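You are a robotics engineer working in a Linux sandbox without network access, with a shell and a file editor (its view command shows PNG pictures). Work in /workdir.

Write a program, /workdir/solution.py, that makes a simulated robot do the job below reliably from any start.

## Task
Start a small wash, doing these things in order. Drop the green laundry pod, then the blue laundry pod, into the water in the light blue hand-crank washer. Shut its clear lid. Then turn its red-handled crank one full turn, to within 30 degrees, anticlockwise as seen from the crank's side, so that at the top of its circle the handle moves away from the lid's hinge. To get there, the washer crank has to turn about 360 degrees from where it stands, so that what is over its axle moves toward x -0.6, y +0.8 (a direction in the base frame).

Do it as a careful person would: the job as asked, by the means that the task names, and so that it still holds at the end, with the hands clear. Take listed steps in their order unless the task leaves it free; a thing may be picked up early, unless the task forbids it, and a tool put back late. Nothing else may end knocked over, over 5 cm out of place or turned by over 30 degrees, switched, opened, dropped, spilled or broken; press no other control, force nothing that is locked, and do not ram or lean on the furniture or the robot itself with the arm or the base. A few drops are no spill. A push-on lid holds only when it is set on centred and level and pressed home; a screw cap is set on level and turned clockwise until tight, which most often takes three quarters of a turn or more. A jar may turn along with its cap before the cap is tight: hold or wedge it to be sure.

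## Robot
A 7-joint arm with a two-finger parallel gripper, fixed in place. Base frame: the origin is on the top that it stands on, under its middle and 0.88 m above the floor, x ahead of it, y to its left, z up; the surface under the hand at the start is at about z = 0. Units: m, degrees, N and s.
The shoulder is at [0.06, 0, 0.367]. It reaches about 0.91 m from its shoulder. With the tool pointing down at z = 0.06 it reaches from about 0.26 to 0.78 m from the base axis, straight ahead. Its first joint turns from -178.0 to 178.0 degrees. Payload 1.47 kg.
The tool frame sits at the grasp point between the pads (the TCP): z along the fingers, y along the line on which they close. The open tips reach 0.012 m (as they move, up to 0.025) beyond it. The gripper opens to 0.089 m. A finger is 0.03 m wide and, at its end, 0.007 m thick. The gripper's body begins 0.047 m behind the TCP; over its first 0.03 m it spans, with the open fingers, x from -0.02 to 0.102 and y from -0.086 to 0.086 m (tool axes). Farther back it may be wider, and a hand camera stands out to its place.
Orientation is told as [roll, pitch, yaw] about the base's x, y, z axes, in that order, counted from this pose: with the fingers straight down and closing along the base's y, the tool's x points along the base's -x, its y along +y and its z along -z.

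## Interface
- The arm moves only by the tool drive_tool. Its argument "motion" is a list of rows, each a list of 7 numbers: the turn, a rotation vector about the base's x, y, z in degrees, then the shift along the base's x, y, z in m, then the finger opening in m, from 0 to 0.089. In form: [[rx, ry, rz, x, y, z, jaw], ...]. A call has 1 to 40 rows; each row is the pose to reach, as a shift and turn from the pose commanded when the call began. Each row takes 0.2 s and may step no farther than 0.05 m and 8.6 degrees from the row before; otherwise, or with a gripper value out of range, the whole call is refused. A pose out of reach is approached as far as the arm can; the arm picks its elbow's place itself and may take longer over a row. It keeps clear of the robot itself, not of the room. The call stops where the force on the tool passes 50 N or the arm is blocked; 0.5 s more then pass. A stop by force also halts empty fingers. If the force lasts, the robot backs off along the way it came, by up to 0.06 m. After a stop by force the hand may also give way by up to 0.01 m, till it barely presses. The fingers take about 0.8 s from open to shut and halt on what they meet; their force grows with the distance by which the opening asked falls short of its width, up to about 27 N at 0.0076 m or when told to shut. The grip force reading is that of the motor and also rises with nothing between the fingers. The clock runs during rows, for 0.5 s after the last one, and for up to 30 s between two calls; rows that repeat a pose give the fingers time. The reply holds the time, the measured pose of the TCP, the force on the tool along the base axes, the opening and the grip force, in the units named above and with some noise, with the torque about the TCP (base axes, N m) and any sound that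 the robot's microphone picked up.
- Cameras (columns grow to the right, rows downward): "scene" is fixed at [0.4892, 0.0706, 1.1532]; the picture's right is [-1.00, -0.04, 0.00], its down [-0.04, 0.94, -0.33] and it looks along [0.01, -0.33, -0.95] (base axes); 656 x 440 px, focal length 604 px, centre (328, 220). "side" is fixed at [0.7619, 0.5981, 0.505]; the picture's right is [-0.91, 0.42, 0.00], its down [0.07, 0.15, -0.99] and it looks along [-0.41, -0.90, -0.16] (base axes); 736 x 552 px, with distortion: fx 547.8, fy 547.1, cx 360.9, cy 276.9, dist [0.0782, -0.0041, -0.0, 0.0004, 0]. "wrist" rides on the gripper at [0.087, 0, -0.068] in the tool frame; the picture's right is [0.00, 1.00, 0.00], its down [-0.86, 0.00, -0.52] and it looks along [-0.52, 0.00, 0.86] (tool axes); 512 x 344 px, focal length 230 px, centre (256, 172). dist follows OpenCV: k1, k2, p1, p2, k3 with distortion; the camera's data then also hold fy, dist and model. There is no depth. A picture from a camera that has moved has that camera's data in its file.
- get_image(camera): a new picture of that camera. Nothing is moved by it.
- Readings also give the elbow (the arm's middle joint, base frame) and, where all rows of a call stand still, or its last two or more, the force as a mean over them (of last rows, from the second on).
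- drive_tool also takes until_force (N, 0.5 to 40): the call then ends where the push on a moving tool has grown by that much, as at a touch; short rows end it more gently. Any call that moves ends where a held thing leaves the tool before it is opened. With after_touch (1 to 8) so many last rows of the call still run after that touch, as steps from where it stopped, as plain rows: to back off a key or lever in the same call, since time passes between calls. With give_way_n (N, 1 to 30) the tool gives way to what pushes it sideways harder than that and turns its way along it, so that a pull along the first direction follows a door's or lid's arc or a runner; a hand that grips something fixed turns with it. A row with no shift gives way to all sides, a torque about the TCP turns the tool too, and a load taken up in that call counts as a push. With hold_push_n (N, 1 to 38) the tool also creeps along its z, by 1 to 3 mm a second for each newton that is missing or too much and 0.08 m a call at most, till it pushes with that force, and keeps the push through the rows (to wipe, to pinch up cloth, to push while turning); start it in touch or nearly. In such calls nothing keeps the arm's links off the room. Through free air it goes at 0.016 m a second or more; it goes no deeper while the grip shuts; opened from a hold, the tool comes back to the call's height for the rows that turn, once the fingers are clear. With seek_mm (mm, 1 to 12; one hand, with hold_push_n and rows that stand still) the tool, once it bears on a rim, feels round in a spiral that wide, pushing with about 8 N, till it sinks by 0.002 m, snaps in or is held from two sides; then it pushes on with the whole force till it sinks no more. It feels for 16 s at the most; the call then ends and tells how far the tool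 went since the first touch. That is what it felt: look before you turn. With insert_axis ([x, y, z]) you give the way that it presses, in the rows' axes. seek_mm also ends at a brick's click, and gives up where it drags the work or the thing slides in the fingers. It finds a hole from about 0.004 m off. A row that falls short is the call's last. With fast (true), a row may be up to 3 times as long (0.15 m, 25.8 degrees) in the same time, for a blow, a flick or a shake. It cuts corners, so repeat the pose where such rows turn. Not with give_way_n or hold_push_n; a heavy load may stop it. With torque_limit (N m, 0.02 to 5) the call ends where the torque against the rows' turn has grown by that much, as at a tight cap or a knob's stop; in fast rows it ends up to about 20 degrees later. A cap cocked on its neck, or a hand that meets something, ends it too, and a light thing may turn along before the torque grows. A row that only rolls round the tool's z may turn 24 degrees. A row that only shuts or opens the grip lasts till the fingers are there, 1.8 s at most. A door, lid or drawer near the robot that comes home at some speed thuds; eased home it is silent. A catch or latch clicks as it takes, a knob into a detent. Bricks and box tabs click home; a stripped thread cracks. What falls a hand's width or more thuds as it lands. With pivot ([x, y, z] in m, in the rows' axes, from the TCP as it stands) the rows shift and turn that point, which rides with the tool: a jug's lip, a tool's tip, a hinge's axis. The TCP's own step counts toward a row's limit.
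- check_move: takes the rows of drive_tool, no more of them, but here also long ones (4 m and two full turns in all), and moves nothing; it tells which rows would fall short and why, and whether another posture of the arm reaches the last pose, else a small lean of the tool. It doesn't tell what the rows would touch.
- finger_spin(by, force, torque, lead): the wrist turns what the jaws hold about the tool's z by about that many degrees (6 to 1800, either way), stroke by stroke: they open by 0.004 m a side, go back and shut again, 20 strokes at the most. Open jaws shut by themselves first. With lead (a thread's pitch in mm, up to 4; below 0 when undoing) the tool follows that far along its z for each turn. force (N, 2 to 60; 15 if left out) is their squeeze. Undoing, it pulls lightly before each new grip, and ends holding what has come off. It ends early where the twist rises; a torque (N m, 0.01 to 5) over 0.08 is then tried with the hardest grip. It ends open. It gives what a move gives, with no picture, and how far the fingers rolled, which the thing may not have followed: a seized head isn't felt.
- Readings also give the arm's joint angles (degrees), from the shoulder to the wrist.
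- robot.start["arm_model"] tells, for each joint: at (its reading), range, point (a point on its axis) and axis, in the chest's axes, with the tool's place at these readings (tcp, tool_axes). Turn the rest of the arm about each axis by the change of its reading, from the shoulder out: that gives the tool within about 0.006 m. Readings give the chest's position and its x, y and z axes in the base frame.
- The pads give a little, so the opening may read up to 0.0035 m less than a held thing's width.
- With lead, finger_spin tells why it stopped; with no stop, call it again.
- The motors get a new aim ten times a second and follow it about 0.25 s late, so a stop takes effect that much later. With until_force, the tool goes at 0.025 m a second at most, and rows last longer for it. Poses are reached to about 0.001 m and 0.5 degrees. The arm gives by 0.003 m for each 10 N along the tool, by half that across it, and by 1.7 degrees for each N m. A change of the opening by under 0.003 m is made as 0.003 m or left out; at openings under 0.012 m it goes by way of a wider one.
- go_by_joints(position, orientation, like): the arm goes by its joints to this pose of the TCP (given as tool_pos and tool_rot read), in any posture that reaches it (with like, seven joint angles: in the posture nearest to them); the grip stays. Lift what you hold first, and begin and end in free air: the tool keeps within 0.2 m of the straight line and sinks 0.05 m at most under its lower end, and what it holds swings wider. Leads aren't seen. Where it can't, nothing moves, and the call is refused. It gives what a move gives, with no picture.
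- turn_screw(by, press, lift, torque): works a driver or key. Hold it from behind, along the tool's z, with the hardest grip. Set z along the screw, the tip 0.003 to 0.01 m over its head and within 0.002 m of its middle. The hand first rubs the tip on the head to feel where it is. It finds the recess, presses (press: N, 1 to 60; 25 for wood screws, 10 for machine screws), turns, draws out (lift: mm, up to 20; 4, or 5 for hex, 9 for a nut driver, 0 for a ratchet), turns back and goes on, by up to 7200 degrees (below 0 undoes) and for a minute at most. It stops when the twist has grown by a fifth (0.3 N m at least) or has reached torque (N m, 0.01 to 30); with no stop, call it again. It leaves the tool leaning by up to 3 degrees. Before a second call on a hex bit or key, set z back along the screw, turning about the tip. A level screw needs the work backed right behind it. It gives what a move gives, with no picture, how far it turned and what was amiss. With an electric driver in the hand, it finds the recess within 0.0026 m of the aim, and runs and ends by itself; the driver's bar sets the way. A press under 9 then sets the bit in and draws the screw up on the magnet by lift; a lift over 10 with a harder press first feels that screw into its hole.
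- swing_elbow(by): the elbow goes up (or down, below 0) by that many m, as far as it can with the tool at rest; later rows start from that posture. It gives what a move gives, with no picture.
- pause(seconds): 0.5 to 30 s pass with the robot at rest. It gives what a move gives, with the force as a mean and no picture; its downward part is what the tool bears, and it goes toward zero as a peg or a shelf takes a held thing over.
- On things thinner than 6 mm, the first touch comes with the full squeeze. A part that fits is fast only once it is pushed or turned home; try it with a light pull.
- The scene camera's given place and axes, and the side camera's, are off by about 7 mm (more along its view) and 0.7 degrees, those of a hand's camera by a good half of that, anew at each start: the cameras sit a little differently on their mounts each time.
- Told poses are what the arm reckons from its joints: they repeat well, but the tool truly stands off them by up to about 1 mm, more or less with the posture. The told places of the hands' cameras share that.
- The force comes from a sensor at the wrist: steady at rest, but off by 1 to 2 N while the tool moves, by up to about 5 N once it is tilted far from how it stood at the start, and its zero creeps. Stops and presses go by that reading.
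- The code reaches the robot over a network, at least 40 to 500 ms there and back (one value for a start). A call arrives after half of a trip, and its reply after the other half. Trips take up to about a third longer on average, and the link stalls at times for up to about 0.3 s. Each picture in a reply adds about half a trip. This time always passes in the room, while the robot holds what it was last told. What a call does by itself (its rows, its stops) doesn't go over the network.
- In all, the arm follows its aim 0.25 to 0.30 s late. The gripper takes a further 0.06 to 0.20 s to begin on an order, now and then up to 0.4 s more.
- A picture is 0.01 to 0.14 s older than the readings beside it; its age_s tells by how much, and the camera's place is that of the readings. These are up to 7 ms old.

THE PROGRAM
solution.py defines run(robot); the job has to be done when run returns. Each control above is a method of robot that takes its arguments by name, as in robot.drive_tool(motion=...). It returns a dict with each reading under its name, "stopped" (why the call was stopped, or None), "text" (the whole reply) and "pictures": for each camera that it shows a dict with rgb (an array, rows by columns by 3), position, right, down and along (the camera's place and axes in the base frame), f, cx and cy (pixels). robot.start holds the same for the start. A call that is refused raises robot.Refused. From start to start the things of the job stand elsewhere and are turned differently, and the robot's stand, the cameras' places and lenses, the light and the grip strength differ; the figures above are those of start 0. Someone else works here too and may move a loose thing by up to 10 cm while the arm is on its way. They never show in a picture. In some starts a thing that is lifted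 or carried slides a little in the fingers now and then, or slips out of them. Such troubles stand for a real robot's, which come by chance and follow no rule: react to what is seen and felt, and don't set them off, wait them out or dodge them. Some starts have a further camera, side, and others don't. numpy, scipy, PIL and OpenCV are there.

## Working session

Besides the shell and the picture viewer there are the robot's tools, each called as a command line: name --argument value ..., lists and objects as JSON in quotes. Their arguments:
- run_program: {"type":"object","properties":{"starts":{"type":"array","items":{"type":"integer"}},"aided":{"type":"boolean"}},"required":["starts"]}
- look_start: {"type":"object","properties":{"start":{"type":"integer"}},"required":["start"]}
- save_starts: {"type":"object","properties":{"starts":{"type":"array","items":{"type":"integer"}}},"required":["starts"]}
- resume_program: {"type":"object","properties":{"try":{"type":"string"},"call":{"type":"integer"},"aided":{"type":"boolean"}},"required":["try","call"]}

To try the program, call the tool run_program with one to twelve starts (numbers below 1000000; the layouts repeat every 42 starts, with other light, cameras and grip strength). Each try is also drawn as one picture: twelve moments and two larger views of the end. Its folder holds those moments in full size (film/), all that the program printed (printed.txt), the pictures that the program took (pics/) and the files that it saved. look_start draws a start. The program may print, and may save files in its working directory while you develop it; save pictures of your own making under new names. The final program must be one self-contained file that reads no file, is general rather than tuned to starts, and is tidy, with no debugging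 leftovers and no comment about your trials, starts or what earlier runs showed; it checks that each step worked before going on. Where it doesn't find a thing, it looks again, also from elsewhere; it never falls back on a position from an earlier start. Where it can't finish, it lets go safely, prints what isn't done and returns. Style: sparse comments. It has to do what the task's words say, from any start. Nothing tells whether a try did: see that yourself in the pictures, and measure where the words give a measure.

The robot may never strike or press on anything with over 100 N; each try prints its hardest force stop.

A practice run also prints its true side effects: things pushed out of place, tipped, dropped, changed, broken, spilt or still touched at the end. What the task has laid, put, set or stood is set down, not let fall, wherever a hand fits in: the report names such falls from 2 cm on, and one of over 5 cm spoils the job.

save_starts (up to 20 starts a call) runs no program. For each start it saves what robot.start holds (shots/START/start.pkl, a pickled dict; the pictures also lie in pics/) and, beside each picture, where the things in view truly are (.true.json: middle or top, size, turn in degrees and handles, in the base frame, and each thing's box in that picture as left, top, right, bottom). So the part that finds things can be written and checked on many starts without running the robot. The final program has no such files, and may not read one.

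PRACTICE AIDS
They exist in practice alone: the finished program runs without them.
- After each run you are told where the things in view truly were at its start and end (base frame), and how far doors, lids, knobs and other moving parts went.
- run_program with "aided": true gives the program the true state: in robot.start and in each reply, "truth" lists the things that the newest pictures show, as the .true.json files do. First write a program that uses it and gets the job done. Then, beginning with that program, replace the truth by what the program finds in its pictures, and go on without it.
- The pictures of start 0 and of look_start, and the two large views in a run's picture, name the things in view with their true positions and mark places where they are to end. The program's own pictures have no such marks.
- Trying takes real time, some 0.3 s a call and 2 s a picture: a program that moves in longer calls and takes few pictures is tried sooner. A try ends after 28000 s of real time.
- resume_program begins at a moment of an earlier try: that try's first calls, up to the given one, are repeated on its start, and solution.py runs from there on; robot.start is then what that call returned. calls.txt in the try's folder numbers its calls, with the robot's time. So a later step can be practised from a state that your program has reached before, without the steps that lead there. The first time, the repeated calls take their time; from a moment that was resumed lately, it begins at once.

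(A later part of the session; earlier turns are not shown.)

run_program --starts '[1108,1109,1110,1111,1112,1113,1114,1115,1116,1117,1118,1119]'

```text
start 1108: the program ran to its end; ended at 601 s after 229 calls; force stops 0; side effects: none; picture: runs/070_start1108/film.png
truly, at the start (base frame, m): laundry pod middle [0.369, 0.08, 0.009], turned -110.0 degrees; hand-crank washer middle [0.637, -0.128, 0.109], turned 8.0 degrees; laundry pod middle [0.284, 0.015, 0.009], turned 68.0 degrees; hand-crank washer lid middle [0.624, -0.049, 0.333], turned to 74.7 degrees (shut 0.0, open 100.0); washer crank middle [0.798, -0.116, 0.201], turned to -0.0 degrees (shut 0.0, open 360.0); floor cleaner bottle middle [0.09, -0.309, 0.709], turned 172.0 degrees; floor cleaner bottle middle [0.091, -0.382, 0.709], turned 175.0 degrees; floor cleaner bottle cap middle [0.09, -0.309, 0.822], turned 172.0 degrees; drain cleaner bottle middle [-0.004, -0.309, 0.699], turned 179.0 degrees
truly, at the end (base frame, m): laundry pod middle [0.561, -0.141, 0.102], turned -12.0 degrees; hand-crank washer middle [0.637, -0.128, 0.109], turned 8.0 degrees; laundry pod middle [0.655, -0.212, 0.103], turned 99.0 degrees; hand-crank washer lid middle [0.636, -0.139, 0.218], turned to -0.0 degrees (shut 0.0, open 100.0); washer crank middle [0.797, -0.114, 0.201], turned to 357.6 degrees (shut 0.0, open 360.0); dryer sheet box middle [0.722, -0.305, 0.635], turned -179.0 degrees; colour sheet box middle [0.722, -0.37, 0.635], turned -178.0 degrees; salt block middle [0.864, -0.313, 0.62], turned -177.0 degrees; dryer sheet box middle [0.859, -0.389, 0.635], turned -176.0 degrees
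truly, parts that move: hand-crank washer lid turns from 0 (shut) to 100 (open) degrees: 74.7 at the start, -0 to 74.7 on the way, -0 at the end; washer crank turns from 0 (shut) to 360 (open) degrees: -0 at the start, -0 to 357.6 on the way, 357.6 at the end; top centre laundry drawer slides from 0 (shut) to 420 (open) mm: 0 at the start, 0 to 0 on the way, 0 at the end; detergent dispenser pump slides from 0 (shut) to 14 (open) mm: -0 at the start, -0 to -0 on the way, -0 at the end; right laundry drawer slides from 0 (shut) to 420 (open) mm: 0 at the start, 0 to 0 on the way, 0 at the end; spin dryer lid turns from 0 (shut) to 100 (open) degrees: -0 at the start, -0 to -0 on the way, -0 at the end; spin dryer power switch turns from 0 (shut) to 12 (open) degrees: -0 at the start, -0 to -0 on the way, -0 at the end; spin dryer drum turns from 0 (shut) to 360 (open) degrees: -0 at the start, -0 to -0 on the way, -0 at the end
Done: drop in the green pod
Done: drop in the blue pod
Done: shut the lid
Done: turn the crank

start 1109: the program ran to its end; ended at 360 s after 166 calls; force stops 0; side effects: none; picture: runs/070_start1109/film.png
truly, at the start (base frame, m): laundry pod middle [0.192, -0.146, 0.009], turned 119.0 degrees; hand-crank washer middle [0.379, -0.578, 0.109], turned 49.0 degrees; laundry pod middle [0.166, -0.389, 0.009], turned 53.0 degrees; hand-crank washer lid middle [0.317, -0.527, 0.333], turned to 74.7 degrees (shut 0.0, open 100.0); washer crank middle [0.492, -0.464, 0.201], turned to -0.0 degrees (shut 0.0, open 360.0)
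truly, at the end (base frame, m): laundry pod middle [0.392, -0.648, 0.102], turned -156.0 degrees; hand-crank washer middle [0.379, -0.578, 0.109], turned 49.0 degrees; laundry pod middle [0.44, -0.606, 0.103], turned -118.0 degrees; hand-crank washer lid middle [0.385, -0.587, 0.218], turned to -0.0 degrees (shut 0.0, open 100.0); washer crank middle [0.489, -0.461, 0.201], turned to 355.6 degrees (shut 0.0, open 360.0); dryer sheet box middle [0.295, -0.726, 0.635], turned 136.0 degrees; colour sheet box middle [0.249, -0.772, 0.635], turned 137.0 degrees; salt block middle [0.39, -0.832, 0.62], turned 138.0 degrees; colour sheet box middle [0.202, -0.819, 0.635], turned 133.0 degrees; dryer sheet box middle [0.333, -0.882, 0.635], turned 139.0 degrees
truly, parts that move: hand-crank washer lid turns from 0 (shut) to 100 (open) degrees: 74.7 at the start, -0 to 74.7 on the way, -0 at the end; washer crank turns from 0 (shut) to 360 (open) degrees: -0 at the start, -0 to 355.6 on the way, 355.6 at the end; top centre laundry drawer slides from 0 (shut) to 420 (open) mm: 0 at the start, 0 to 0 on the way, 0 at the end; detergent dispenser pump slides from 0 (shut) to 14 (open) mm: -0 at the start, -0 to -0 on the way, -0 at the end; right laundry drawer slides from 0 (shut) to 420 (open) mm: 0 at the start, 0 to 0 on the way, 0 at the end; spin dryer lid turns from 0 (shut) to 100 (open) degrees: -0 at the start, -0 to -0 on the way, -0 at the end; spin dryer power switch turns from 0 (shut) to 12 (open) degrees: -0 at the start, -0 to -0 on the way, -0 at the end; spin dryer drum turns from 0 (shut) to 360 (open) degrees: -0 at the start, -0 to -0 on the way, -0 at the end
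The green pod slipped from the fingers.
The green pod slipped from the fingers.
Done: drop in the green pod
Done: drop in the blue pod
Done: shut the lid
Done: turn the crank

start 1110: the program ran to its end; ended at 482 s after 191 calls; force stops 0; side effects: none; picture: runs/070_start1110/film.png
truly, at the start (base frame, m): laundry pod middle [0.189, -0.132, 0.009], turned 160.0 degrees; hand-crank washer middle [0.343, -0.557, 0.109], turned -7.0 degrees; laundry pod middle [0.125, -0.231, 0.009], turned 61.0 degrees; hand-crank washer lid middle [0.35, -0.477, 0.333], turned to 74.7 degrees (shut 0.0, open 100.0); washer crank middle [0.501, -0.586, 0.201], turned to -0.0 degrees (shut 0.0, open 360.0); floor cleaner bottle middle [-0.19, -0.247, 0.709], turned 127.0 degrees; floor cleaner bottle middle [-0.24, -0.299, 0.709], turned 130.0 degrees; drain cleaner bottle middle [-0.256, -0.181, 0.699], turned 134.0 degrees; drain cleaner bottle cap middle [-0.256, -0.181, 0.802], turned 134.0 degrees; dryer sheet box middle [0.26, -0.691, 0.635], turned 136.0 degrees; drain cleaner bottle cap middle [-0.307, -0.231, 0.802], turned 137.0 degrees; toilet cleaner bottle middle [-0.323, -0.117, 0.692], turned 127.0 degrees; colour sheet box middle [0.213, -0.737, 0.635], turned 137.0 degrees
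truly, at the end (base frame, m): laundry pod middle [0.373, -0.555, 0.103], turned 162.0 degrees; hand-crank washer middle [0.343, -0.557, 0.109], turned -7.0 degrees; laundry pod middle [0.398, -0.6, 0.103], turned 179.0 degrees; hand-crank washer lid middle [0.339, -0.567, 0.218], turned to -0.0 degrees (shut 0.0, open 100.0); washer crank middle [0.501, -0.582, 0.201], turned to 356.0 degrees (shut 0.0, open 360.0); dryer sheet box middle [0.26, -0.691, 0.635], turned 136.0 degrees; salt block middle [0.355, -0.797, 0.62], turned 138.0 degrees; colour sheet box middle [0.213, -0.737, 0.635], turned 137.0 degrees; dryer sheet box middle [0.298, -0.847, 0.635], turned 139.0 degrees; colour sheet box middle [0.167, -0.783, 0.635], turned 133.0 degrees; washing soda box middle [0.463, -0.884, 0.655], turned 132.0 degrees; salt block middle [0.409, -0.924, 0.62], turned 135.0 degrees; spin dryer lid middle [0.581, -0.918, 0.281], turned to -0.0 degrees (shut 0.0, open 100.0)
truly, parts that move: hand-crank washer lid turns from 0 (shut) to 100 (open) degrees: 74.7 at the start, -0 to 74.7 on the way, -0 at the end; washer crank turns from 0 (shut) to 360 (open) degrees: -0 at the start, -0.5 to 356 on the way, 356 at the end; top centre laundry drawer slides from 0 (shut) to 420 (open) mm: 0 at the start, 0 to 0 on the way, 0 at the end; detergent dispenser pump slides from 0 (shut) to 14 (open) mm: -0 at the start, -0 to -0 on the way, -0 at the end; right laundry drawer slides from 0 (shut) to 420 (open) mm: 0 at the start, 0 to 0 on the way, 0 at the end; spin dryer lid turns from 0 (shut) to 100 (open) degrees: -0 at the start, -0 to -0 on the way, -0 at the end; spin dryer drum turns from 0 (shut) to 360 (open) degrees: -0 at the start, -0 to -0 on the way, -0 at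 the end; spin dryer power switch turns from 0 (shut) to 12 (open) degrees: -0 at the start, -0 to -0 on the way, -0 at the end
Done: drop in the green pod
Done: drop in the blue pod
Done: shut the lid
Done: turn the crank

start 1111: the program ran to its end; ended at 411 s after 167 calls; force stops 0; side effects: none; picture: runs/070_start1111/film.png
truly, at the start (base frame, m): laundry pod middle [0.184, 0.01, 0.009], turned -151.0 degrees; hand-crank washer middle [0.55, -0.076, 0.109], turned 48.0 degrees; laundry pod middle [0.057, -0.149, 0.009], turned 73.0 degrees; hand-crank washer lid middle [0.488, -0.024, 0.333], turned to 74.7 degrees (shut 0.0, open 100.0); washer crank middle [0.663, 0.038, 0.201], turned to -0.0 degrees (shut 0.0, open 360.0); floor cleaner bottle middle [0.09, -0.309, 0.709], turned 172.0 degrees
truly, at the end (base frame, m): laundry pod middle [0.52, -0.02, 0.103], turned 169.0 degrees; hand-crank washer middle [0.55, -0.076, 0.109], turned 48.0 degrees; laundry pod middle [0.485, -0.083, 0.103], turned -165.0 degrees; hand-crank washer lid middle [0.556, -0.084, 0.218], turned to -0.0 degrees (shut 0.0, open 100.0); washer crank middle [0.662, 0.039, 0.201], turned to 358.2 degrees (shut 0.0, open 360.0); dryer sheet box middle [0.722, -0.305, 0.635], turned -179.0 degrees; colour sheet box middle [0.722, -0.37, 0.635], turned -178.0 degrees
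truly, parts that move: hand-crank washer lid turns from 0 (shut) to 100 (open) degrees: 74.7 at the start, -0 to 74.7 on the way, -0 at the end; washer crank turns from 0 (shut) to 360 (open) degrees: -0 at the start, -0 to 358.2 on the way, 358.2 at the end; top centre laundry drawer slides from 0 (shut) to 420 (open) mm: 0 at the start, 0 to 0 on the way, 0 at the end; detergent dispenser pump slides from 0 (shut) to 14 (open) mm: -0 at the start, -0 to -0 on the way, -0 at the end; right laundry drawer slides from 0 (shut) to 420 (open) mm: 0 at the start, 0 to 0 on the way, 0 at the end; spin dryer power switch turns from 0 (shut) to 12 (open) degrees: -0 at the start, -0 to -0 on the way, -0 at the end; spin dryer lid turns from 0 (shut) to 100 (open) degrees: -0 at the start, -0 to -0 on the way, -0 at the end
Done: drop in the green pod
Done: drop in the blue pod
Done: shut the lid
Done: turn the crank

start 1112: the program ran to its end; ended at 325 s after 184 calls; force stops 0; side effects: none; picture: runs/070_start1112/film.png
truly, at the start (base frame, m): laundry pod middle [0.312, -0.012, 0.009], turned 19.0 degrees; hand-crank washer middle [0.567, -0.12, 0.109], turned 148.0 degrees; laundry pod middle [0.256, -0.208, 0.009], turned -91.0 degrees; hand-crank washer lid middle [0.526, -0.189, 0.333], turned to 74.7 degrees (shut 0.0, open 100.0); washer crank middle [0.436, -0.026, 0.201], turned to -0.0 degrees (shut 0.0, open 360.0)
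truly, at the end (base frame, m): laundry pod middle [0.621, -0.139, 0.103], turned -22.0 degrees; hand-crank washer middle [0.567, -0.12, 0.109], turned 148.0 degrees; laundry pod middle [0.569, -0.08, 0.103], turned 140.0 degrees; hand-crank washer lid middle [0.574, -0.112, 0.218], turned to -0.0 degrees (shut 0.0, open 100.0); washer crank middle [0.435, -0.028, 0.201], turned to 357.8 degrees (shut 0.0, open 360.0); dryer sheet box middle [0.722, -0.305, 0.635], turned -179.0 degrees
truly, parts that move: hand-crank washer lid turns from 0 (shut) to 100 (open) degrees: 74.7 at the start, -0 to 74.7 on the way, -0 at the end; washer crank turns from 0 (shut) to 360 (open) degrees: -0 at the start, -0 to 357.8 on the way, 357.8 at the end; detergent dispenser pump slides from 0 (shut) to 14 (open) mm: -0 at the start, -0 to -0 on the way, -0 at the end; right laundry drawer slides from 0 (shut) to 420 (open) mm: 0 at the start, 0 to 0 on the way, 0 at the end
Done: drop in the green pod
Done: drop in the blue pod
Done: shut the lid
Done: turn the crank

start 1113: the program ran to its end; ended at 88 s after 50 calls; force stops 0; side effects: none; picture: runs/070_start1113/film.png
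truly, at the start (base frame, m): laundry pod middle [-0.023, -0.164, 0.009], turned 41.0 degrees; hand-crank washer middle [0.202, 0.408, 0.109], turned -55.0 degrees; laundry pod middle [0.195, 0.066, 0.009], turned 139.0 degrees; hand-crank washer lid middle [0.267, 0.456, 0.333], turned to 74.7 degrees (shut 0.0, open 100.0); washer crank middle [0.286, 0.271, 0.201], turned to -0.0 degrees (shut 0.0, open 360.0); dryer sheet box middle [0.305, 0.523, 0.635], turned -89.0 degrees; salt block middle [0.313, 0.664, 0.62], turned -87.0 degrees; dryer sheet box middle [0.388, 0.659, 0.635], turned -86.0 degrees
truly, at the end (base frame, m): 
truly, parts that move: hand-crank washer lid turns from 0 (shut) to 100 (open) degrees: 74.7 at the start, 74.7 to 74.7 on the way, 74.7 at the end; washer crank turns from 0 (shut) to 360 (open) degrees: -0 at the start, -0 to -0 on the way, -0 at the end; detergent dispenser pump slides from 0 (shut) to 14 (open) mm: -0 at the start, -0 to -0 on the way, -0 at the end; top centre laundry drawer slides from 0 (shut) to 420 (open) mm: 0 at the start, 0 to 0 on the way, 0 at the end; right laundry drawer slides from 0 (shut) to 420 (open) mm: 0 at the start, 0 to 0 on the way, 0 at the end
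The green pod slipped from the fingers.
Stopped: no safe way was found for the arm. Not done: drop in the green pod, drop in the blue pod, shut the lid, turn the crank

start 1114: the program ran to its end; ended at 231 s after 124 calls; force stops 0; side effects: none; picture: runs/070_start1114/film.png
truly, at the start (base frame, m): laundry pod middle [0.369, 0.05, 0.009], turned 53.0 degrees; hand-crank washer middle [0.665, -0.068, 0.109], turned 115.0 degrees; laundry pod middle [0.339, -0.016, 0.009], turned -106.0 degrees; hand-crank washer lid middle [0.593, -0.104, 0.333], turned to 74.7 degrees (shut 0.0, open 100.0); washer crank middle [0.607, 0.082, 0.201], turned to -0.0 degrees (shut 0.0, open 360.0)
truly, at the end (base frame, m): laundry pod middle [0.683, -0.035, 0.102], turned 44.0 degrees; hand-crank washer middle [0.665, -0.068, 0.109], turned 115.0 degrees; laundry pod middle [0.719, -0.125, 0.103], turned 35.0 degrees; hand-crank washer lid middle [0.676, -0.066, 0.218], turned to -0.0 degrees (shut 0.0, open 100.0); washer crank middle [0.606, 0.082, 0.201], turned to 358.4 degrees (shut 0.0, open 360.0); dryer sheet box middle [0.722, -0.305, 0.635], turned -179.0 degrees; salt block middle [0.864, -0.313, 0.62], turned -177.0 degrees
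truly, parts that move: hand-crank washer lid turns from 0 (shut) to 100 (open) degrees: 74.7 at the start, -0 to 74.7 on the way, -0 at the end; washer crank turns from 0 (shut) to 360 (open) degrees: -0 at the start, -0.1 to 358.4 on the way, 358.4 at the end; top centre laundry drawer slides from 0 (shut) to 420 (open) mm: 0 at the start, 0 to 0 on the way, 0 at the end; detergent dispenser pump slides from 0 (shut) to 14 (open) mm: -0 at the start, -0 to -0 on the way, -0 at the end; spin dryer power switch turns from 0 (shut) to 12 (open) degrees: -0 at the start, -0 to -0 on the way, -0 at the end; right laundry drawer slides from 0 (shut) to 420 (open) mm: 0 at the start, 0 to 0 on the way, 0 at the end
Done: drop in the green pod
Done: drop in the blue pod
Done: shut the lid
Done: turn the crank

start 1115: the program ran to its end; ended at 457 s after 191 calls; force stops 0; side effects: none; picture: runs/070_start1115/film.png
truly, at the start (base frame, m): laundry pod middle [0.208, -0.022, 0.009], turned -10.0 degrees; hand-crank washer middle [0.709, -0.019, 0.109], turned 77.0 degrees; laundry pod middle [0.498, 0.044, 0.009], turned -43.0 degrees; hand-crank washer lid middle [0.63, -0.003, 0.333], turned to 74.7 degrees (shut 0.0, open 100.0); washer crank middle [0.754, 0.136, 0.201], turned to -0.0 degrees (shut 0.0, open 360.0)
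truly, at the end (base frame, m): laundry pod middle [0.68, -0.03, 0.103], turned 49.0 degrees; hand-crank washer middle [0.71, -0.018, 0.109], turned 77.0 degrees; laundry pod middle [0.699, -0.075, 0.103], turned -165.0 degrees; hand-crank washer lid middle [0.719, -0.023, 0.218], turned to -0.0 degrees (shut 0.0, open 100.0); washer crank middle [0.751, 0.137, 0.201], turned to 356.4 degrees (shut 0.0, open 360.0); dryer sheet box middle [0.722, -0.305, 0.635], turned -179.0 degrees
truly, parts that move: hand-crank washer lid turns from 0 (shut) to 100 (open) degrees: 74.7 at the start, -0 to 74.7 on the way, -0 at the end; washer crank turns from 0 (shut) to 360 (open) degrees: -0 at the start, -0 to 356.4 on the way, 356.4 at the end; top centre laundry drawer slides from 0 (shut) to 420 (open) mm: 0 at the start, 0 to 0 on the way, 0 at the end; detergent dispenser pump slides from 0 (shut) to 14 (open) mm: -0 at the start, -0 to -0 on the way, -0 at the end; right laundry drawer slides from 0 (shut) to 420 (open) mm: 0 at the start, 0 to 0 on the way, 0 at the end; spin dryer lid turns from 0 (shut) to 100 (open) degrees: -0 at the start, -0 to -0 on the way, -0 at the end; spin dryer power switch turns from 0 (shut) to 12 (open) degrees: -0 at the start, -0 to -0 on the way, -0 at the end; spin dryer drum turns from 0 (shut) to 360 (open) degrees: -0 at the start, -0 to -0 on the way, -0 at the end
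Done: drop in the green pod
Done: drop in the blue pod
Done: shut the lid
Done: turn the crank

start 1116: the program ran to its end; ended at 355 s after 184 calls; force stops 0; side effects: none; picture: runs/070_start1116/film.png
truly, at the start (base frame, m): laundry pod middle [0.23, -0.21, 0.009], turned -136.0 degrees; hand-crank washer middle [0.691, -0.06, 0.109], turned 97.0 degrees; laundry pod middle [0.412, -0.034, 0.009], turned -42.0 degrees; hand-crank washer lid middle [0.612, -0.071, 0.333], turned to 74.7 degrees (shut 0.0, open 100.0); washer crank middle [0.682, 0.101, 0.201], turned to -0.0 degrees (shut 0.0, open 360.0)
truly, at the end (base frame, m): laundry pod middle [0.641, -0.056, 0.103], turned 104.0 degrees; hand-crank washer middle [0.691, -0.06, 0.109], turned 97.0 degrees; laundry pod middle [0.726, -0.065, 0.103], turned -70.0 degrees; hand-crank washer lid middle [0.701, -0.061, 0.218], turned to -0.0 degrees (shut 0.0, open 100.0); washer crank middle [0.68, 0.101, 0.201], turned to 359.0 degrees (shut 0.0, open 360.0); dryer sheet box middle [0.722, -0.305, 0.635], turned -179.0 degrees; salt block middle [0.864, -0.313, 0.62], turned -177.0 degrees; colour sheet box middle [0.722, -0.37, 0.635], turned -178.0 degrees
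truly, parts that move: hand-crank washer lid turns from 0 (shut) to 100 (open) degrees: 74.7 at the start, -0 to 74.7 on the way, -0 at the end; washer crank turns from 0 (shut) to 360 (open) degrees: -0 at the start, -0 to 359 on the way, 359 at the end; detergent dispenser pump slides from 0 (shut) to 14 (open) mm: -0 at the start, -0 to -0 on the way, -0 at the end; top centre laundry drawer slides from 0 (shut) to 420 (open) mm: 0 at the start, 0 to 0 on the way, 0 at the end; spin dryer power switch turns from 0 (shut) to 12 (open) degrees: -0 at the start, -0 to -0 on the way, -0 at the end; spin dryer lid turns from 0 (shut) to 100 (open) degrees: -0 at the start, -0 to -0 on the way, -0 at the end
Done: drop in the green pod
Done: drop in the blue pod
Done: shut the lid
Done: turn the crank

start 1117: the program ran to its end; ended at 547 s after 241 calls; force stops 0; side effects: none; picture: runs/070_start1117/film.png
truly, at the start (base frame, m): laundry pod middle [0.146, -0.322, 0.009], turned 9.0 degrees; hand-crank washer middle [0.288, -0.531, 0.109], turned -118.0 degrees; laundry pod middle [0.013, -0.238, 0.009], turned -143.0 degrees; hand-crank washer lid middle [0.36, -0.567, 0.333], turned to 74.7 degrees (shut 0.0, open 100.0); washer crank middle [0.203, -0.667, 0.201], turned to -0.0 degrees (shut 0.0, open 360.0)
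truly, at the end (base frame, m): laundry pod middle [0.296, -0.468, 0.102], turned 175.0 degrees; hand-crank washer middle [0.288, -0.531, 0.109], turned -118.0 degrees; laundry pod middle [0.348, -0.531, 0.103], turned 63.0 degrees; hand-crank washer lid middle [0.28, -0.524, 0.218], turned to -0.0 degrees (shut 0.0, open 100.0); washer crank middle [0.205, -0.668, 0.201], turned to 357.8 degrees (shut 0.0, open 360.0); dryer sheet box middle [0.224, -0.656, 0.635], turned 136.0 degrees; colour sheet box middle [0.178, -0.701, 0.635], turned 137.0 degrees; salt block middle [0.319, -0.762, 0.62], turned 138.0 degrees; colour sheet box middle [0.131, -0.748, 0.635], turned 133.0 degrees; dryer sheet box middle [0.262, -0.812, 0.635], turned 139.0 degrees; salt block middle [0.374, -0.889, 0.62], turned 135.0 degrees; washing soda box middle [0.427, -0.849, 0.655], turned 132.0 degrees
truly, parts that move: hand-crank washer lid turns from 0 (shut) to 100 (open) degrees: 74.7 at the start, -0 to 74.7 on the way, -0 at the end; washer crank turns from 0 (shut) to 360 (open) degrees: -0 at the start, -0 to 357.8 on the way, 357.8 at the end; detergent dispenser pump slides from 0 (shut) to 14 (open) mm: -0 at the start, -0 to -0 on the way, -0 at the end; top centre laundry drawer slides from 0 (shut) to 420 (open) mm: 0 at the start, 0 to 0 on the way, 0 at the end; spin dryer power switch turns from 0 (shut) to 12 (open) degrees: -0 at the start, -0 to -0 on the way, -0 at the end; right laundry drawer slides from 0 (shut) to 420 (open) mm: 0 at the start, 0 to 0 on the way, 0 at the end; spin dryer drum turns from 0 (shut) to 360 (open) degrees: -0 at the start, -0 to -0 on the way, -0 at the end; spin dryer lid turns from 0 (shut) to 100 (open) degrees: -0 at the start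, -0 to -0 on the way, -0 at the end
Done: drop in the green pod
Done: drop in the blue pod
Done: shut the lid
Done: turn the crank

start 1118: the program ran to its end; ended at 274 s after 125 calls; force stops 0; side effects: none; picture: runs/070_start1118/film.png
truly, at the start (base frame, m): laundry pod middle [0.445, 0.011, 0.009], turned -147.0 degrees; hand-crank washer middle [0.69, -0.161, 0.109], turned 158.0 degrees; laundry pod middle [0.356, -0.051, 0.009], turned -33.0 degrees; hand-crank washer lid middle [0.662, -0.236, 0.333], turned to 74.7 degrees (shut 0.0, open 100.0); washer crank middle [0.545, -0.092, 0.201], turned to -0.0 degrees (shut 0.0, open 360.0); floor cleaner bottle middle [0.09, -0.259, 0.709], turned 172.0 degrees; floor cleaner bottle middle [0.091, -0.332, 0.709], turned 175.0 degrees; drain cleaner bottle middle [-0.004, -0.259, 0.699], turned 179.0 degrees; drain cleaner bottle cap middle [-0.004, -0.259, 0.802], turned 179.0 degrees
truly, at the end (base frame, m): laundry pod middle [0.666, -0.223, 0.102], turned 69.0 degrees; hand-crank washer middle [0.69, -0.161, 0.109], turned 158.0 degrees; laundry pod middle [0.628, -0.16, 0.103], turned 43.0 degrees; hand-crank washer lid middle [0.696, -0.152, 0.218], turned to -0.0 degrees (shut 0.0, open 100.0); washer crank middle [0.544, -0.094, 0.201], turned to 358.0 degrees (shut 0.0, open 360.0); dryer sheet box middle [0.722, -0.255, 0.635], turned -179.0 degrees; colour sheet box middle [0.722, -0.32, 0.635], turned -178.0 degrees; salt block middle [0.864, -0.263, 0.62], turned -177.0 degrees; colour sheet box middle [0.722, -0.386, 0.635], turned 178.0 degrees; dryer sheet box middle [0.859, -0.339, 0.635], turned -176.0 degrees
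truly, parts that move: hand-crank washer lid turns from 0 (shut) to 100 (open) degrees: 74.7 at the start, -0 to 74.7 on the way, -0 at the end; washer crank turns from 0 (shut) to 360 (open) degrees: -0 at the start, -0 to 358 on the way, 358 at the end; top centre laundry drawer slides from 0 (shut) to 420 (open) mm: 0 at the start, 0 to 0 on the way, 0 at the end; detergent dispenser pump slides from 0 (shut) to 14 (open) mm: -0 at the start, -0 to -0 on the way, -0 at the end; spin dryer lid turns from 0 (shut) to 100 (open) degrees: -0 at the start, -0 to -0 on the way, -0 at the end; spin dryer drum turns from 0 (shut) to 360 (open) degrees: -0 at the start, -0 to -0 on the way, -0 at the end; right laundry drawer slides from 0 (shut) to 420 (open) mm: 0 at the start, 0 to 0 on the way, 0 at the end
Done: drop in the green pod
Done: drop in the blue pod
Done: shut the lid
Done: turn the crank

start 1119: the program ran to its end; ended at 301 s after 156 calls; force stops 0; side effects: none; picture: runs/070_start1119/film.png
truly, at the start (base frame, m): laundry pod middle [0.391, -0.534, 0.009], turned 98.0 degrees; hand-crank washer middle [0.235, -0.266, 0.109], turned -103.0 degrees; laundry pod middle [0.614, -0.488, 0.009], turned -27.0 degrees; hand-crank washer lid middle [0.314, -0.282, 0.333], turned to 74.7 degrees (shut 0.0, open 100.0); washer crank middle [0.19, -0.421, 0.201], turned to -0.0 degrees (shut 0.0, open 360.0)
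truly, at the end (base frame, m): laundry pod middle [0.196, -0.218, 0.103], turned -11.0 degrees; hand-crank washer middle [0.235, -0.266, 0.109], turned -103.0 degrees; laundry pod middle [0.169, -0.271, 0.103], turned 80.0 degrees; hand-crank washer lid middle [0.226, -0.261, 0.218], turned to -0.0 degrees (shut 0.0, open 100.0); washer crank middle [0.193, -0.421, 0.201], turned to 357.1 degrees (shut 0.0, open 360.0); detergent dispenser pump middle [0.589, -0.175, 0.22], slid to -0.0 (shut 0.0, open 0.014)
truly, parts that move: hand-crank washer lid turns from 0 (shut) to 100 (open) degrees: 74.7 at the start, -0 to 74.7 on the way, -0 at the end; washer crank turns from 0 (shut) to 360 (open) degrees: -0 at the start, -0 to 357.1 on the way, 357.1 at the end; right laundry drawer slides from 0 (shut) to 420 (open) mm: 0 at the start, 0 to 0 on the way, 0 at the end; detergent dispenser pump slides from 0 (shut) to 14 (open) mm: -0 at the start, -0 to -0 on the way, -0 at the end; top centre laundry drawer slides from 0 (shut) to 420 (open) mm: 0 at the start, 0 to 0 on the way, 0 at the end
Done: drop in the green pod
Done: drop in the blue pod
Done: shut the lid
Done: turn the crank
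```

```bash
cd /workdir; cat runs/070_start1113/printed.txt; cut -c1-220 runs/070_start1113/calls.txt; ls runs/070_start1113 runs/070_start1113/pics
```

```text
The green pod slipped from the fingers.
Stopped: no safe way was found for the arm. Not done: drop in the green pod, drop in the blue pod, shut the lid, turn the crank
1 5.9 s drive_tool
2 7.8 s go_by_joints
3 9.4 s go_by_joints
4 11.0 s go_by_joints
5 12.3 s go_by_joints
6 13.2 s go_by_joints
7 13.3 s get_image
8 16.8 s go_by_joints
9 19.0 s go_by_joints
10 20.9 s go_by_joints
11 21.0 s get_image
12 26.8 s drive_tool
13 31.3 s go_by_joints
14 32.5 s go_by_joints
15 33.9 s go_by_joints
16 35.3 s go_by_joints
17 36.4 s go_by_joints
18 37.8 s go_by_joints
19 39.1 s go_by_joints
20 40.6 s go_by_joints
21 42.0 s go_by_joints
22 42.0 s get_image
23 44.8 s go_by_joints
24 46.7 s go_by_joints
25 47.5 s drive_tool
26 47.6 s get_image
27 50.8 s drive_tool
28 50.8 s get_image
29 53.0 s drive_tool
30 55.6 s drive_tool
31 58.0 s drive_tool
32 61.7 s go_by_joints
33 63.5 s go_by_joints
34 65.1 s pause
35 65.1 s get_image
36 66.6 s drive_tool
37 69.3 s go_by_joints
38 69.4 s get_image
39 71.8 s go_by_joints
40 74.0 s go_by_joints
41 76.1 s go_by_joints
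42 77.4 s go_by_joints
43 77.4 s get_image
44 79.3 s go_by_joints
45 79.4 s get_image
46 82.3 s go_by_joints
47 84.8 s go_by_joints
48 87.2 s go_by_joints
49 88.1 s go_by_joints
50 88.1 s get_image
runs/070_start1113:
calls.txt
film
film.png
pics
printed.txt
solution.py

runs/070_start1113/pics:
000_scene.json
000_scene.png
000_side.json
000_side.png
000_wrist.json
000_wrist.png
009_wrist.json
009_wrist.png
014_wrist.json
014_wrist.png
028_wrist.json
028_wrist.png
033_wrist.json
033_wrist.png
036_wrist.json
036_wrist.png
045_wrist.json
045_wrist.png
049_wrist.json
049_wrist.png
055_wrist.json
055_wrist.png
057_wrist.json
057_wrist.png
064_wrist.json
064_wrist.png
```

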